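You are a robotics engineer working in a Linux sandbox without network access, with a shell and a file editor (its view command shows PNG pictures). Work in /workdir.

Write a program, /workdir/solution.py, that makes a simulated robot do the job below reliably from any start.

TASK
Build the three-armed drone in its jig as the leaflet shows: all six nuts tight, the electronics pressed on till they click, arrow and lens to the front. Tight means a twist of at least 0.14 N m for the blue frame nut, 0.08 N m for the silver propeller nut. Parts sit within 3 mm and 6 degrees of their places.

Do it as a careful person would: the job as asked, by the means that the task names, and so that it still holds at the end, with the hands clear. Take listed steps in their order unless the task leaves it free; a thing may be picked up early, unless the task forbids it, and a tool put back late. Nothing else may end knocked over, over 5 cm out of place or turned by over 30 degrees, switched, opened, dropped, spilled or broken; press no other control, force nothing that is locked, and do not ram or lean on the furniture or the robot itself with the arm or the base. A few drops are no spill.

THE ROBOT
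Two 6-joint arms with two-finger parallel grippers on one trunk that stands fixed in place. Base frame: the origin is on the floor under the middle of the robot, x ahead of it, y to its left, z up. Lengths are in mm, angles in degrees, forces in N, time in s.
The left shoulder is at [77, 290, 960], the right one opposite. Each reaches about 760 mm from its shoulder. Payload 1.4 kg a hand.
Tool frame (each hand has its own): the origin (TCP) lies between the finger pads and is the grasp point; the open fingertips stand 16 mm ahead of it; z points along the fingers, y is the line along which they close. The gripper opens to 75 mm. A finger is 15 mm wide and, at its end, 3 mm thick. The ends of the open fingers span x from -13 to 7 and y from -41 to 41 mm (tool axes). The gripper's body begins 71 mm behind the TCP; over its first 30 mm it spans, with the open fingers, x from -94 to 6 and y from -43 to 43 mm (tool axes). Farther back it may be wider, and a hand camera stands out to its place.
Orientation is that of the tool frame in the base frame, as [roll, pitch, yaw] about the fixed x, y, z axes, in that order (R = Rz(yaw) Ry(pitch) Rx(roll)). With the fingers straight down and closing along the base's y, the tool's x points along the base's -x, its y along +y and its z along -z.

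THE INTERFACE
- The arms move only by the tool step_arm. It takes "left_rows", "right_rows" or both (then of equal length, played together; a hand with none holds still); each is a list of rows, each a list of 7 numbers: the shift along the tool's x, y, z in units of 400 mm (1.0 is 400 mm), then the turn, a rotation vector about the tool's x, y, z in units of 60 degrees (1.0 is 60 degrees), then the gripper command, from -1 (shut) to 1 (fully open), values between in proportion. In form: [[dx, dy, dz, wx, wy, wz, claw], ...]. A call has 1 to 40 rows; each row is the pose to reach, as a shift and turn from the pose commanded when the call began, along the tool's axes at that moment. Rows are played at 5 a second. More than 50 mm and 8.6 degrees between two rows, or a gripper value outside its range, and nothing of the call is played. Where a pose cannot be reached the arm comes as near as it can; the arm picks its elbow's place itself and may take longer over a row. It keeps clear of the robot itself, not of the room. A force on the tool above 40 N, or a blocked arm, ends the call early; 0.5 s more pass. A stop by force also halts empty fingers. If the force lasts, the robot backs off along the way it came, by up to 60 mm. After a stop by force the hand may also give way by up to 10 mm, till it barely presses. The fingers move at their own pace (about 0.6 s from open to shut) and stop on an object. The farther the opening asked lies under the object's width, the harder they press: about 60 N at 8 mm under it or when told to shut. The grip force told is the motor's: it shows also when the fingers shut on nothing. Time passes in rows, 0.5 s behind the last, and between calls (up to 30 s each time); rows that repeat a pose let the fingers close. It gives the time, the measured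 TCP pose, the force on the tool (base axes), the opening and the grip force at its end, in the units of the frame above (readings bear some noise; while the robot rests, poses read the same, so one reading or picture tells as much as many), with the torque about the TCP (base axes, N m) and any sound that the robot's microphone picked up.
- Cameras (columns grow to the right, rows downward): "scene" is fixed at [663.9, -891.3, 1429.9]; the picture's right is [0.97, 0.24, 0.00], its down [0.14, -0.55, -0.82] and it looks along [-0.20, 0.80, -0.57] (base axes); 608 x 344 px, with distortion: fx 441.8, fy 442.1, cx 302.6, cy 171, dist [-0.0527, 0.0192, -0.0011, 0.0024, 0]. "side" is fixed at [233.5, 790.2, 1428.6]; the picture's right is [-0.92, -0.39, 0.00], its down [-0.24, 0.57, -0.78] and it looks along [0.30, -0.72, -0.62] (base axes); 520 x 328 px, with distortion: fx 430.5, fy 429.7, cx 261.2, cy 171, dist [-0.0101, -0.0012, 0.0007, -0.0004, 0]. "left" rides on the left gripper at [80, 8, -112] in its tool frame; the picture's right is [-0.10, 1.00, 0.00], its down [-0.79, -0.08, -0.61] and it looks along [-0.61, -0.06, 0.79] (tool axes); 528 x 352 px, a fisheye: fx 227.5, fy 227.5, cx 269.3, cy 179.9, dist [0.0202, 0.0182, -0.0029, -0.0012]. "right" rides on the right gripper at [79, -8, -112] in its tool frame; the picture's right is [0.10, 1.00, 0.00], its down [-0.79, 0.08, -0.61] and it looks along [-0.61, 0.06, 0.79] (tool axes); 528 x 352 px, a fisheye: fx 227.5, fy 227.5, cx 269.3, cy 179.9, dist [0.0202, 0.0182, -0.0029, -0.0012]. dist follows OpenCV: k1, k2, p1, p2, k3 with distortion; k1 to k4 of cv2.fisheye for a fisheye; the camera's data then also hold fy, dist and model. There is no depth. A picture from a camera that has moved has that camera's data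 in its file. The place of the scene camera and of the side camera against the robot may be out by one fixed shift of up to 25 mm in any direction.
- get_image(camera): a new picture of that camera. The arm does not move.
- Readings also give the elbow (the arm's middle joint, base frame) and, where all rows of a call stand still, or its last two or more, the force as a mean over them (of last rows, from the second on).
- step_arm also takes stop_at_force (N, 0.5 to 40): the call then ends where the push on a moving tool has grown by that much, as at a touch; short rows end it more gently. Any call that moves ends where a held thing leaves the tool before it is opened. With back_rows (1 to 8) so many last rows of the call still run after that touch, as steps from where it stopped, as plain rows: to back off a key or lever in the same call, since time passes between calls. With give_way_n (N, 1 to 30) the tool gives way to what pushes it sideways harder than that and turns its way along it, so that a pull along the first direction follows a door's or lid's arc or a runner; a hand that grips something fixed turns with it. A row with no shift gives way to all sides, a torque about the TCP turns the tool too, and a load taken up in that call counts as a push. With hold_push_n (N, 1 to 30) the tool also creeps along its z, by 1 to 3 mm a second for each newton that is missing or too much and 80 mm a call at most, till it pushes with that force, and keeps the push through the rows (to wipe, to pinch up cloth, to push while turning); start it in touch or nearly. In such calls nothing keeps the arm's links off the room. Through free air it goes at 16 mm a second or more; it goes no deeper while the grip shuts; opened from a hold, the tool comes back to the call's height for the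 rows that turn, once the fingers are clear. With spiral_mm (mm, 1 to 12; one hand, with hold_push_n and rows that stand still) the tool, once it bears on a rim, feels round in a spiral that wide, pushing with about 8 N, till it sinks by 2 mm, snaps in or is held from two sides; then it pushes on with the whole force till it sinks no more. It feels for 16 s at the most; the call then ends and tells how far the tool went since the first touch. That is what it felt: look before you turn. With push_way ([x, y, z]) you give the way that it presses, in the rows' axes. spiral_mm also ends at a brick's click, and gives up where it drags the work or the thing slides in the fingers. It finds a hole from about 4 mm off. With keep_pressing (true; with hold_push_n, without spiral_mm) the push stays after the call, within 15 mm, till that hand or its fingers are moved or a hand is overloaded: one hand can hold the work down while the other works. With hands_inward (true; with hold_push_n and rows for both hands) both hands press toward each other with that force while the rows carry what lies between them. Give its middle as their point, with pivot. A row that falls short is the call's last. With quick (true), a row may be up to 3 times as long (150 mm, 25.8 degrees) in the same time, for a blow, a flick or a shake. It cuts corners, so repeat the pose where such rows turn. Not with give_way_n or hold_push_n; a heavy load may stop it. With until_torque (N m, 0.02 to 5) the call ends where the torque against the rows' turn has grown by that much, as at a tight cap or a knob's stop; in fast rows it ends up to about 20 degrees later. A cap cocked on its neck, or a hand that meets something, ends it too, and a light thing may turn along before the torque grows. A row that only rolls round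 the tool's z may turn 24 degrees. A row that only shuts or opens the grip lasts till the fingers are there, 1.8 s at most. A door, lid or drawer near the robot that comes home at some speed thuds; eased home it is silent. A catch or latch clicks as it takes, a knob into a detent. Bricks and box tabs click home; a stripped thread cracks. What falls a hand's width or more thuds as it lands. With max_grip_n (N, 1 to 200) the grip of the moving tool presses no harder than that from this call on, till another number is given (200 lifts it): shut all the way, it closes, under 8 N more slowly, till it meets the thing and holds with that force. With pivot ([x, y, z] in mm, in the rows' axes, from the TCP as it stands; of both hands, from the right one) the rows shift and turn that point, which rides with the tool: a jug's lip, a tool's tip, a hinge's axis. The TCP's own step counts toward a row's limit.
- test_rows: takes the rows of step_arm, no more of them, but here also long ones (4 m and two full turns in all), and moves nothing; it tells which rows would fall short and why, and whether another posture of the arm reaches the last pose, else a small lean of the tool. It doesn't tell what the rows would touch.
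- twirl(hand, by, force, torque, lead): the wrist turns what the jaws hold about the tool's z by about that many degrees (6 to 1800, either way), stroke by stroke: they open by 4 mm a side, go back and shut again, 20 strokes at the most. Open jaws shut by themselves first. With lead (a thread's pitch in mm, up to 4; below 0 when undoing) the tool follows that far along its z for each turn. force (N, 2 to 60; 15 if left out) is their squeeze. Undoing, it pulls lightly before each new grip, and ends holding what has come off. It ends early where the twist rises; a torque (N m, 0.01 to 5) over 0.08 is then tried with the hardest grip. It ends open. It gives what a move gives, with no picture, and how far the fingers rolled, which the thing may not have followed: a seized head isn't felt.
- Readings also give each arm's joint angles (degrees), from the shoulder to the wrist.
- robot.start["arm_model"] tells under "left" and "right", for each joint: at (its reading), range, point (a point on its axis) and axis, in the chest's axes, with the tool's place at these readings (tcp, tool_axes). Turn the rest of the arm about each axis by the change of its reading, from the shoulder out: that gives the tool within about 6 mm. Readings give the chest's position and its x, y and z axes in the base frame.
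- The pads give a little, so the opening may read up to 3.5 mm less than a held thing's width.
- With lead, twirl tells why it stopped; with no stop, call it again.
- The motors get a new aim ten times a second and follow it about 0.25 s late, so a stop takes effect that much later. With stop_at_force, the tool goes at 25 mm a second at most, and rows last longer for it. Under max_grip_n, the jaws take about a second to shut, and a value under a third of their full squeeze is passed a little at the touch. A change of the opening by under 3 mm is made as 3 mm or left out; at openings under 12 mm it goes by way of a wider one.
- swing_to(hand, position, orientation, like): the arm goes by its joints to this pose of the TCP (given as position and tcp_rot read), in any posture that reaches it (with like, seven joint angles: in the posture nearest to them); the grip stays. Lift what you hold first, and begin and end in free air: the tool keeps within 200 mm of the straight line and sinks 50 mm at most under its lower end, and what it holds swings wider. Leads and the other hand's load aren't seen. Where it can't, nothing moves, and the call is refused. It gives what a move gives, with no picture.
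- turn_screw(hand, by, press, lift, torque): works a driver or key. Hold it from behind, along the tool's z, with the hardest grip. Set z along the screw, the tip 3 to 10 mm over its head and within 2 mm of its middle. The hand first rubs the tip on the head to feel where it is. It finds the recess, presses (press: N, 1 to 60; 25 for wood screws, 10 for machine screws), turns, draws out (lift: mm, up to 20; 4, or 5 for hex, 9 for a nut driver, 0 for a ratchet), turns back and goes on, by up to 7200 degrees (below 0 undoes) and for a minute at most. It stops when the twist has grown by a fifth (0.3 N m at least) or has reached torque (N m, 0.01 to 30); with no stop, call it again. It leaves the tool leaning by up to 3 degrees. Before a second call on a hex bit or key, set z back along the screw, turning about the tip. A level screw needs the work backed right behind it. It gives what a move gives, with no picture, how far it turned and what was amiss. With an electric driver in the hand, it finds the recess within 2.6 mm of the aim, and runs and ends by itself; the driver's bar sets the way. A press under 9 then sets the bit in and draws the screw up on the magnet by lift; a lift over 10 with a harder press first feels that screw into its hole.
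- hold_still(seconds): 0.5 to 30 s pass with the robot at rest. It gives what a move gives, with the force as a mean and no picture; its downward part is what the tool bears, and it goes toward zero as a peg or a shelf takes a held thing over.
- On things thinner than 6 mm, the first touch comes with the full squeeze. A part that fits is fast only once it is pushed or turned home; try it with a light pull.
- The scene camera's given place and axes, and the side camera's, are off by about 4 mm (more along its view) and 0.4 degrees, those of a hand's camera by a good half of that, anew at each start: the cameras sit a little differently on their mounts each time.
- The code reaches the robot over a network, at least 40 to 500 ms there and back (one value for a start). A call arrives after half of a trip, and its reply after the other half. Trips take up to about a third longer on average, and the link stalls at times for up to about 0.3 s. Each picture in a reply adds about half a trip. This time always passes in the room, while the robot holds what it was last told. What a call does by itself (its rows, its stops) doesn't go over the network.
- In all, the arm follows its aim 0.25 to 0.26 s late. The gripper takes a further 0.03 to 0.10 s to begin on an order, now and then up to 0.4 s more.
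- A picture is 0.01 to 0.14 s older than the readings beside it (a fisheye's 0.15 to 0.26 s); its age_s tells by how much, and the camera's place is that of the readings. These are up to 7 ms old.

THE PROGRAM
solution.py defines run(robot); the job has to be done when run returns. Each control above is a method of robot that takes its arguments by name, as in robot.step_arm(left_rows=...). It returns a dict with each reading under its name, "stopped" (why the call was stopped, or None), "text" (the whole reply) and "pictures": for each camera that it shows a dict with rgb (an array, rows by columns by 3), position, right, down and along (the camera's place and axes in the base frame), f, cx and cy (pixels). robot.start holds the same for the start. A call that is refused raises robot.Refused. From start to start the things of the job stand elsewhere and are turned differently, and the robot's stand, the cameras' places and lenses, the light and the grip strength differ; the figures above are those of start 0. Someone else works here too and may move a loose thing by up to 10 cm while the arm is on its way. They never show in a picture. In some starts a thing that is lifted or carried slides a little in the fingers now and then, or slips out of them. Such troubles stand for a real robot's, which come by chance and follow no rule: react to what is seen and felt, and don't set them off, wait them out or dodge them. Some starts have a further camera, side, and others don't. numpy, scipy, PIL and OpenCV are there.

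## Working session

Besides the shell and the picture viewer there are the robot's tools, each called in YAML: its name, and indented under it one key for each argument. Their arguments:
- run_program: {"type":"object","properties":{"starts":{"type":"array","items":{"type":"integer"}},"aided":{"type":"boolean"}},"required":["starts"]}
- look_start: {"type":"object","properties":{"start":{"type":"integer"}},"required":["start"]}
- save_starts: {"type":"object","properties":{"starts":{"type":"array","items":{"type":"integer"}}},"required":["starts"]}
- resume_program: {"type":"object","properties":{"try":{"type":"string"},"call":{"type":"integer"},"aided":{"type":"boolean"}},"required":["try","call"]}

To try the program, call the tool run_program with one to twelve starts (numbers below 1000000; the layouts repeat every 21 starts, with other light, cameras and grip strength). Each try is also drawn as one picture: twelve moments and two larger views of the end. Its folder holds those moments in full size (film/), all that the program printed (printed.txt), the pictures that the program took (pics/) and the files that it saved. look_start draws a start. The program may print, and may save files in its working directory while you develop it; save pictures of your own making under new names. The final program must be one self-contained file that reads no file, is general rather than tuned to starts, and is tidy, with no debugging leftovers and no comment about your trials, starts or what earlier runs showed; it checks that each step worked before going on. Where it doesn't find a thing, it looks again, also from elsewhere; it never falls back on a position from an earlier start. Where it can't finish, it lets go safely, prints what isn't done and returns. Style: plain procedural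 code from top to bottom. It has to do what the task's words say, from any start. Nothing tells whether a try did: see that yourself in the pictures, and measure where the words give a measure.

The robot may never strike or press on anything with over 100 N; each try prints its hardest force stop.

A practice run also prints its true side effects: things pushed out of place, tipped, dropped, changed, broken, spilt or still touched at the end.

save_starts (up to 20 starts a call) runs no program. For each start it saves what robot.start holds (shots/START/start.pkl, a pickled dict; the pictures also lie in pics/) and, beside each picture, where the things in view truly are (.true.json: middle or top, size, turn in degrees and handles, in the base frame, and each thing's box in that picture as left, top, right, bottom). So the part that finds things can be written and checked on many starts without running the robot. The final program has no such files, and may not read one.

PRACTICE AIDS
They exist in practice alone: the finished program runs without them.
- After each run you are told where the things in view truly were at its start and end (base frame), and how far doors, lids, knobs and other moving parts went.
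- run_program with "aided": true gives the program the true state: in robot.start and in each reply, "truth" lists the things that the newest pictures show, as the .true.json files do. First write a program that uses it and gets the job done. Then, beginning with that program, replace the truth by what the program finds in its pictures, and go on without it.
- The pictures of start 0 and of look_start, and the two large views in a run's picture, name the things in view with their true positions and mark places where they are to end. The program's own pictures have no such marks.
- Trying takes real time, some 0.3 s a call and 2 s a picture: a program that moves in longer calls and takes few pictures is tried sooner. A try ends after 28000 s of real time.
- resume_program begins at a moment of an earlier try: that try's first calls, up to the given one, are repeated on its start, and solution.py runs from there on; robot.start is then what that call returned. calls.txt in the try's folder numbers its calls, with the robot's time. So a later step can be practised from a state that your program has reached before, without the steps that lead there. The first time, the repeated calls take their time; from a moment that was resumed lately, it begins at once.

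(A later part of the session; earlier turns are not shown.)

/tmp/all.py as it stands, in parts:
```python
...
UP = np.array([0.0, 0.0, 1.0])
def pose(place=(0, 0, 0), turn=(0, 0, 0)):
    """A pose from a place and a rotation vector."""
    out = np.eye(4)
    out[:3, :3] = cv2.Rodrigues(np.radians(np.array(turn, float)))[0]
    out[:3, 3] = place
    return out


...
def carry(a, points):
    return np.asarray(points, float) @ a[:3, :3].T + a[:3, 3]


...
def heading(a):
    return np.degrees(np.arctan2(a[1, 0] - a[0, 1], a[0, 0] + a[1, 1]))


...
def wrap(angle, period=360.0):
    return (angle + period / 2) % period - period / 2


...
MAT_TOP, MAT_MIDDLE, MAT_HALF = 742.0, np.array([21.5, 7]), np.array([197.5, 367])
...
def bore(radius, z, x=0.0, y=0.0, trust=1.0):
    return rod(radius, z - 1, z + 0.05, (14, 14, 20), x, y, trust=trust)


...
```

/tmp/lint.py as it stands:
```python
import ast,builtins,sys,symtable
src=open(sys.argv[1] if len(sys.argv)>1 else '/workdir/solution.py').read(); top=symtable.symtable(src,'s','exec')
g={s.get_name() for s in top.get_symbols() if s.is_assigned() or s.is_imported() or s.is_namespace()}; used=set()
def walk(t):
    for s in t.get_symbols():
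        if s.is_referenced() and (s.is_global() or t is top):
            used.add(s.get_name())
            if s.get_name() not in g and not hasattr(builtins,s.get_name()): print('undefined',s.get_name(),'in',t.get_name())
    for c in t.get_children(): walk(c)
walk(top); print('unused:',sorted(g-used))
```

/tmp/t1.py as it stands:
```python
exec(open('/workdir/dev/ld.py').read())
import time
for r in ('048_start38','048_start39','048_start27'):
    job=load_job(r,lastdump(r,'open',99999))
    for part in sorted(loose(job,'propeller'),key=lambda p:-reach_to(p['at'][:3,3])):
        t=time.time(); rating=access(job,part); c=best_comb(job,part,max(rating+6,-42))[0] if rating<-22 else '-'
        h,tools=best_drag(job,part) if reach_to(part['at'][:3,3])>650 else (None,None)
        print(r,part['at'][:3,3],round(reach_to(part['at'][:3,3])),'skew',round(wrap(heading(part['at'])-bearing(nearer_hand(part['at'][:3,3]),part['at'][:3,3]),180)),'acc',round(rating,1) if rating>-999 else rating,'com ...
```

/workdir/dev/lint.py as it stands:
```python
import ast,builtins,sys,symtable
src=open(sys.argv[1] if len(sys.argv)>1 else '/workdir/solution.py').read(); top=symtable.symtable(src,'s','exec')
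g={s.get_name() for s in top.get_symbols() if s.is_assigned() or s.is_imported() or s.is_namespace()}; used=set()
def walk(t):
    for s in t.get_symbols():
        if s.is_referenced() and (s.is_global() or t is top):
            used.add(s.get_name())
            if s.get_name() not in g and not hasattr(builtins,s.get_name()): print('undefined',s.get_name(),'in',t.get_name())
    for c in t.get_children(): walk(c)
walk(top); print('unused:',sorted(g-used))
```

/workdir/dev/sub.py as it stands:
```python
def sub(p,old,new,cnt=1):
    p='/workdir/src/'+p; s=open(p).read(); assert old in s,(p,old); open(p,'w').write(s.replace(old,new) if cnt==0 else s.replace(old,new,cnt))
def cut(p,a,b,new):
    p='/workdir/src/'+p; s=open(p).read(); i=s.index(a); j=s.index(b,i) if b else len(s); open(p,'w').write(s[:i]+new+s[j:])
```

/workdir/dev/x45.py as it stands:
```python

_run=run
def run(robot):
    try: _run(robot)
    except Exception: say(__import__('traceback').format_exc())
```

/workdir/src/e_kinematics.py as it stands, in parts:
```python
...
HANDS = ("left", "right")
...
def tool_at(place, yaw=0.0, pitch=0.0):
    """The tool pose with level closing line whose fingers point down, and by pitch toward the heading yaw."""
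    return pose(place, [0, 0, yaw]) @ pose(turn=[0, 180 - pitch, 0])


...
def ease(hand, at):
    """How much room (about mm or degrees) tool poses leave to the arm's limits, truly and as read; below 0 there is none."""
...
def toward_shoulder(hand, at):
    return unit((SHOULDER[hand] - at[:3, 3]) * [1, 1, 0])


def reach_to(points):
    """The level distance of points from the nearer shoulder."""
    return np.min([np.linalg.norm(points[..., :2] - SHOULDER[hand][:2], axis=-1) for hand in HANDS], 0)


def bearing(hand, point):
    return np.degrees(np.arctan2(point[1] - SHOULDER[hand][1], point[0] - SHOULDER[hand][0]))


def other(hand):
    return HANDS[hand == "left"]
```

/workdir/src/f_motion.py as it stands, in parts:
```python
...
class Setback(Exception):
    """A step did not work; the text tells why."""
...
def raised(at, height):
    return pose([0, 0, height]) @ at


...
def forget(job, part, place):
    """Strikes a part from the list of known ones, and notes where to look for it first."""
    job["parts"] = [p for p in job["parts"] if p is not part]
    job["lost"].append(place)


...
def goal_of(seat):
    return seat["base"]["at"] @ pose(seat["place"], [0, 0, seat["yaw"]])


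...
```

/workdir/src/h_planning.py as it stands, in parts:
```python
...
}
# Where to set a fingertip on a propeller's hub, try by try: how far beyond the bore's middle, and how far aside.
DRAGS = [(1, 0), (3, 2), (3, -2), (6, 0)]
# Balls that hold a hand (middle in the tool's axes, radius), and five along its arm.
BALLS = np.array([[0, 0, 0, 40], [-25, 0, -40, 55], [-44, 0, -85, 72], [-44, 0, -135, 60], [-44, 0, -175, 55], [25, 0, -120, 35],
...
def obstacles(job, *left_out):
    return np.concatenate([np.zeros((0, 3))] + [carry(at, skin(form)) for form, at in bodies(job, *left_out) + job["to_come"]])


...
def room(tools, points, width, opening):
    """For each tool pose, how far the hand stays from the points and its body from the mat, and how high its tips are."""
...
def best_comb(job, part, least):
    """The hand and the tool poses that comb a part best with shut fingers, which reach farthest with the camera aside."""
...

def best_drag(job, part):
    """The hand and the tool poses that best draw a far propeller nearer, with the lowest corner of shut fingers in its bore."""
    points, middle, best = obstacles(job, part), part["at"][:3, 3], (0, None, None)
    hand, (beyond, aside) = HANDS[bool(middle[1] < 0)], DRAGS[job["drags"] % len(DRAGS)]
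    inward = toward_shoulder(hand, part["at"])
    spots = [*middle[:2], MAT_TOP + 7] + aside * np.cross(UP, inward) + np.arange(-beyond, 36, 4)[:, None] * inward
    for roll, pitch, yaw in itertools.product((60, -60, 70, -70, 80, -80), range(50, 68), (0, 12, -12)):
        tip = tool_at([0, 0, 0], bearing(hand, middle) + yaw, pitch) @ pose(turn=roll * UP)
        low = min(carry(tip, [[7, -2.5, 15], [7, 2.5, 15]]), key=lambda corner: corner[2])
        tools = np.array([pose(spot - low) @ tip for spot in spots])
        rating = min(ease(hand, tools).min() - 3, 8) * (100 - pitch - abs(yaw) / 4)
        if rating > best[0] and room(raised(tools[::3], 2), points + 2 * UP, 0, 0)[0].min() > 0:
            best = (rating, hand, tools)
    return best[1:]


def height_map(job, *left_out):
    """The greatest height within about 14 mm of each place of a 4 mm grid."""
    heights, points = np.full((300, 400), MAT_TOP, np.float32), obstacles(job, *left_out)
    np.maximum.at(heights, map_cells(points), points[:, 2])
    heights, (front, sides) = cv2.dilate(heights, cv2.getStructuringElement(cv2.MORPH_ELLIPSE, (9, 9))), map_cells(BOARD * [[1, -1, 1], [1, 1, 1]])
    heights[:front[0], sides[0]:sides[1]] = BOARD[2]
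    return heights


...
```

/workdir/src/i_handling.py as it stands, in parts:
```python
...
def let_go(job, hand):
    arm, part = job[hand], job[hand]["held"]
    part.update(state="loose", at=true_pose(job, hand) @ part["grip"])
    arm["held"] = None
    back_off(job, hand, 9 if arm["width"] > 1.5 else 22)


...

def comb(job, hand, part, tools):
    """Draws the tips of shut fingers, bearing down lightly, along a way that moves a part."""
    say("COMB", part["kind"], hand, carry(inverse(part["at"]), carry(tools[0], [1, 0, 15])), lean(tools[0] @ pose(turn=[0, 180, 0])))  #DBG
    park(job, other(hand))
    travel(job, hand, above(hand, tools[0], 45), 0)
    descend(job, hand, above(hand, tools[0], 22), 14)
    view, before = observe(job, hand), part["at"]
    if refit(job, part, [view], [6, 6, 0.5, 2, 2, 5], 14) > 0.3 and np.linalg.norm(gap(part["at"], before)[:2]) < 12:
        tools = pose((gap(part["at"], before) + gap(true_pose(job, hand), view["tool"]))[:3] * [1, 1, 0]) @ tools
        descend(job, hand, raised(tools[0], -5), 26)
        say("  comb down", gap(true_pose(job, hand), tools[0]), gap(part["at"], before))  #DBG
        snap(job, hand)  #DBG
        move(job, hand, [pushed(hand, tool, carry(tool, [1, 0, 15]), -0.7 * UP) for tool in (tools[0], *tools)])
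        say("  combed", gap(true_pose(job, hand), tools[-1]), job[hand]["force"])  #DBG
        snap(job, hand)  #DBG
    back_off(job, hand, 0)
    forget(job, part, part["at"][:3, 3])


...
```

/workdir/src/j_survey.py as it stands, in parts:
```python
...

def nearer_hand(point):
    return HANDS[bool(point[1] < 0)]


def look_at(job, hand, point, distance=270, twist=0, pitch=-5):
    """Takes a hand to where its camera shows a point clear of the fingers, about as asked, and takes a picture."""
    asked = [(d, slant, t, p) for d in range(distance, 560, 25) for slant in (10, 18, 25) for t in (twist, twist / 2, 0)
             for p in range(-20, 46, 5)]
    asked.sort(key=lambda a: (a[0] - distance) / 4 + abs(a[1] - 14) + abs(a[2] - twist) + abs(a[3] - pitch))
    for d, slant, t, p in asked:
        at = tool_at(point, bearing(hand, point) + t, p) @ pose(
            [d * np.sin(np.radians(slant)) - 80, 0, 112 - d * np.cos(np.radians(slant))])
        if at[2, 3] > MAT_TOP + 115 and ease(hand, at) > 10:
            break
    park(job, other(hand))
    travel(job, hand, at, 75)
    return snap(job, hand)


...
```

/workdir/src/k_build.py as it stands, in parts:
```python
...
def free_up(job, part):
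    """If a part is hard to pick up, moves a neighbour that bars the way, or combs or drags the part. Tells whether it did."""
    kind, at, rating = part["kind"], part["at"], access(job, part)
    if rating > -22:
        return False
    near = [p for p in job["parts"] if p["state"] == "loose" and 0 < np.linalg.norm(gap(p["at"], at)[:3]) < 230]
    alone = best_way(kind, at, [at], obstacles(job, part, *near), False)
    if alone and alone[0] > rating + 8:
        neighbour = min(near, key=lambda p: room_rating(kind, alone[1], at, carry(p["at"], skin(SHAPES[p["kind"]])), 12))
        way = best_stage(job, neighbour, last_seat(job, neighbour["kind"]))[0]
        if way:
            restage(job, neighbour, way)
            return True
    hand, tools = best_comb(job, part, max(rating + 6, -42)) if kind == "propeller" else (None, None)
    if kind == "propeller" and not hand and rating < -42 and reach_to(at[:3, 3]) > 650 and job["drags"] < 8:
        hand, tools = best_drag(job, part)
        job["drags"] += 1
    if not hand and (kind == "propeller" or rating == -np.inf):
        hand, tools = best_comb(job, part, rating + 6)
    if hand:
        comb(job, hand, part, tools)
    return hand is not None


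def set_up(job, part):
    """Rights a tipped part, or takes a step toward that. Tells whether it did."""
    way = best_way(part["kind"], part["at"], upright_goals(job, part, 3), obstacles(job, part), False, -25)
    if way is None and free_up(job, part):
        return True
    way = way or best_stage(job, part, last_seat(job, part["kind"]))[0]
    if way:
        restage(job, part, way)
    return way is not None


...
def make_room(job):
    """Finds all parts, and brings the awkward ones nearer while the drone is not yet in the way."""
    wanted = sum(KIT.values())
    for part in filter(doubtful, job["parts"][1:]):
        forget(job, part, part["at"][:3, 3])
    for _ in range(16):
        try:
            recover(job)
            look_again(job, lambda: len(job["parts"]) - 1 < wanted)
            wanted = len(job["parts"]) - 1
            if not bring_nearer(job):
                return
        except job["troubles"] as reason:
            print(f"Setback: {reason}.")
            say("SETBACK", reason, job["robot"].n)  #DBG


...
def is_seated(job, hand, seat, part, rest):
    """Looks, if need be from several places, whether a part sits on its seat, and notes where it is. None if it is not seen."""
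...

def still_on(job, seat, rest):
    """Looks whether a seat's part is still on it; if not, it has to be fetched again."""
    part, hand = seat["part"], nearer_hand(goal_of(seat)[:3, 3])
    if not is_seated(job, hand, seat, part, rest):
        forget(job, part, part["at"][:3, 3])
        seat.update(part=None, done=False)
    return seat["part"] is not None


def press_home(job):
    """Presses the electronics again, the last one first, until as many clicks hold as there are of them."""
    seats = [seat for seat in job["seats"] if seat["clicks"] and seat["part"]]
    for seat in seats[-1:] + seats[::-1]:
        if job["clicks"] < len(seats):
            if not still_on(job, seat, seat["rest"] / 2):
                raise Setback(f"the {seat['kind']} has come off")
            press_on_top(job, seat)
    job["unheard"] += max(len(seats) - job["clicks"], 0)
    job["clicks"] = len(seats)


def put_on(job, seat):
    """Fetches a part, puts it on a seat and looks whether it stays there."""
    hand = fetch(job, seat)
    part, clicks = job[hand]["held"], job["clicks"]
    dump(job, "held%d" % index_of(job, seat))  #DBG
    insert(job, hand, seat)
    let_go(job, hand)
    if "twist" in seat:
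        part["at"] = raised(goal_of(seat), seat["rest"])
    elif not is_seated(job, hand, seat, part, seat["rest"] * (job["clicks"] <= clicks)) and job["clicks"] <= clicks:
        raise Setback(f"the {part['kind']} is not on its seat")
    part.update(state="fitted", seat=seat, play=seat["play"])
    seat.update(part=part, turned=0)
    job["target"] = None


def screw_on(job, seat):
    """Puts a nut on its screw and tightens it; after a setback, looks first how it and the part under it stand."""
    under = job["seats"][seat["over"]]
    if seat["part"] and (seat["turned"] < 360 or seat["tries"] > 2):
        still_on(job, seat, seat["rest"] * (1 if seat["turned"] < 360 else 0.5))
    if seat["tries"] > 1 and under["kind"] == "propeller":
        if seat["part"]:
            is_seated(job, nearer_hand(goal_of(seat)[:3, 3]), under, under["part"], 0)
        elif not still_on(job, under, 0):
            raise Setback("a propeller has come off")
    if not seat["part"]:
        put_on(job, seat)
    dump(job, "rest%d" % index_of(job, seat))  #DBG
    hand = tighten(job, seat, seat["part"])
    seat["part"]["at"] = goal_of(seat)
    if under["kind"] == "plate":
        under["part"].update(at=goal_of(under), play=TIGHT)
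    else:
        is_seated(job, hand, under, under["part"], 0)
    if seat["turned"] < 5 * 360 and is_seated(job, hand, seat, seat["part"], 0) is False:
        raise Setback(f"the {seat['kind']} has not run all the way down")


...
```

```bash
cd /workdir; cat > /tmp/e4.py <<'EOF'
exec(open('/workdir/dev/sub.py').read())
cut('h_planning.py','def best_drag(','def height_map(','''def best_drag(job, part):
    """The hand and the steepest tool poses that draw a far propeller nearer with the lowest corner of shut fingers in its bore."""
    points, middle, best = obstacles(job, part), part["at"][:3, 3], (-np.inf, None, None)
    hand = nearer_hand(middle)
    spots = [*middle[:2], MAT_TOP + 7] + np.arange(-1, 30, 3)[:, None] * toward_shoulder(hand, part["at"])
    skew = wrap(heading(part["at"]) - bearing(hand, middle), 180)
    for roll, pitch, yaw in itertools.product((50, -50, 60, -60, 70, -70, 80, -80), range(45, 68), (0, 12, -12)):
        tip = tool_at([0, 0, 0], bearing(hand, middle) + yaw, pitch) @ pose(turn=roll * UP)
        low = min(carry(tip, [[7, -2.5, 15], [7, 2.5, 15]]), key=lambda corner: corner[2])
        tools, rating = np.array([pose(spot - low) @ tip for spot in spots]), -pitch - (abs(roll) + abs(yaw)) / 20 - 8 * (roll * skew > 0)
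        if rating > best[0] and ease(hand, tools).min() > 3.5 and room(raised(tools[::3], 2), points + 2 * UP, 0, 0)[0].min() > 0:
            best = (rating, hand, tools)
    return best[1:]


''')
cut('h_planning.py',"# Where to set a fingertip on a propeller's hub","# Balls that hold a hand",'')
cut('j_survey.py','def nearer_hand(','def look_at(','')
sub('e_kinematics.py','def other(hand):','''def nearer_hand(point):
    return HANDS[bool(point[1] < 0)]


def other(hand):''')
sub('i_handling.py','def comb(job, hand, part, tools):\n    """Draws the tips of shut fingers, bearing down lightly, along','def comb(job, hand, part, tools, force):\n    """Draws the tips of shut fingers, bearing down with a force, along')
sub('i_handling.py','-0.7 * UP) for tool in (tools[0], *tools)])','-force * UP) for tool in (tools[0], tools[0], *tools)])')
sub('i_handling.py','[6, 6, 0.5, 2, 2, 5], 14) > 0.3 and','[6, 6, 0.3, 0.7, 0.7, 5], 14) > 0.3 and')
cut('k_build.py','    hand, tools = best_comb(job, part, max(rating + 6, -42))','def set_up(','''    force, (hand, tools) = 0.7, best_comb(job, part, max(rating + 6, -42)) if kind == "propeller" else (None, None)
    if kind == "propeller" and not hand and rating < -42 and reach_to(at[:3, 3]) > 650 and job["drags"] < 8:
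        hand, tools = best_drag(job, part)
        force, job["drags"] = 2.5 if hand else force, job["drags"] + 1
    if not hand and (kind == "propeller" or rating == -np.inf):
        hand, tools = best_comb(job, part, rating + 6)
    if hand:
        comb(job, hand, part, tools, force)
    return hand is not None


''')
sub('k_build.py','for _ in range(16):','for _ in range(22):')
EOF
python /tmp/e4.py; python /tmp/t1.py | sed 's/np.float64//g'
./mk.sh; python dev/smoke.py 039_start0 130; cp -r src bak/src_051; ./mk.sh dev/x45.py
```

```text
048_start38 [748.22 -11.41 741.07] 746 skew 47 acc -inf comb None drag right ((4.3), (61.0)) 0.8
048_start38 [ 734.7  -126.06  742.27] 697 skew -16 acc -25.8 comb right drag right ((5.4), (45.0)) 0.7
048_start38 [ 617.72 -251.86  742.31] 560 skew 54 acc -1.3 comb - drag None None 0.0
048_start39 [800.73 247.55 741.15] 743 skew -24 acc -inf comb None drag left ((5.1), (62.0)) 0.5
048_start39 [704.43  92.44 741.64] 677 skew 56 acc -34.1 comb left drag left ((11.9), (45.0)) 1.0
048_start39 [658.81 273.8  741.4 ] 599 skew -38 acc -1.7 comb - drag None None 0.0
048_start27 [701.08  54.12 741.96] 687 skew -35 acc -35.5 comb None drag left ((4.1), (49.0)) 0.9
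048_start27 [ 708.83 -124.23  742.37] 672 skew 79 acc -inf comb right drag right ((8.2), (45.0)) 1.2
048_start27 [ 522.9  -309.99  742.44] 463 skew -86 acc 3.4 comb - drag None None 0.0
smoke ok
```

```bash
cd /workdir; cat > /tmp/e5.py <<'EOF'
exec(open('/workdir/dev/sub.py').read())
cut('k_build.py','def still_on(','def press_home(','''def stays_on(job, hand, seat, part, rest):
    """Looks whether a part is on its seat. If not, it has to be fetched again from where it is seen, or be looked for."""
    seated = is_seated(job, hand, seat, part, rest)
    if not seated:
        part["state"] = "loose"
        seat.update(part=None, done=False)
    if seated is None:
        forget(job, part, part["at"][:3, 3])
    return seated


''')
sub('k_build.py','if not still_on(job, seat, seat["rest"] / 2):','if not stays_on(job, nearer_hand(goal_of(seat)[:3, 3]), seat, seat["part"], seat["rest"] / 2):')
cut('k_build.py','''    let_go(job, hand)
    if "twist" in seat:
        part["at"] = raised''','def screw_on(','''    let_go(job, hand)
    job["target"] = None
    if "twist" in seat:
        part["at"] = raised(goal_of(seat), seat["rest"])
    elif job["clicks"] > clicks:
        is_seated(job, hand, seat, part, 0)
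    elif not stays_on(job, hand, seat, part, seat["rest"]):
        raise Setback(f"the {part['kind']} is not on its seat")
    part.update(state="fitted", seat=seat, play=seat["play"])
    seat.update(part=part, turned=0)


''')
cut('k_build.py','''    under = job["seats"][seat["over"]]''','''    if not seat["part"]:
        put_on(job, seat)
    dump''','''    under, hand = job["seats"][seat["over"]], nearer_hand(goal_of(seat)[:3, 3])
    if seat["part"] and (seat["turned"] < 360 or seat["tries"] > 2):
        stays_on(job, hand, seat, seat["part"], seat["rest"] * (1 if seat["turned"] < 360 else 0.5))
    if seat["tries"] > 1 and under["kind"] == "propeller":
        if seat["part"]:
            is_seated(job, hand, under, under["part"], 0)
        elif not stays_on(job, hand, under, under["part"], 0):
            raise Setback("a propeller has come off")
''')
EOF
python /tmp/e5.py; python dev/lint.py | tail -3; ./mk.sh; python dev/smoke.py 039_start0 130; rm -rf bak/src_051; cp -r src bak/src_051; ./mk.sh dev/x45.py
```

```text
unused: ['finish', 'json', 'of', 'only', 'opening_moves', 'resume', 'take_up_auto', 'tipped_shape', 'tr', 'truth_parts']
smoke ok
```

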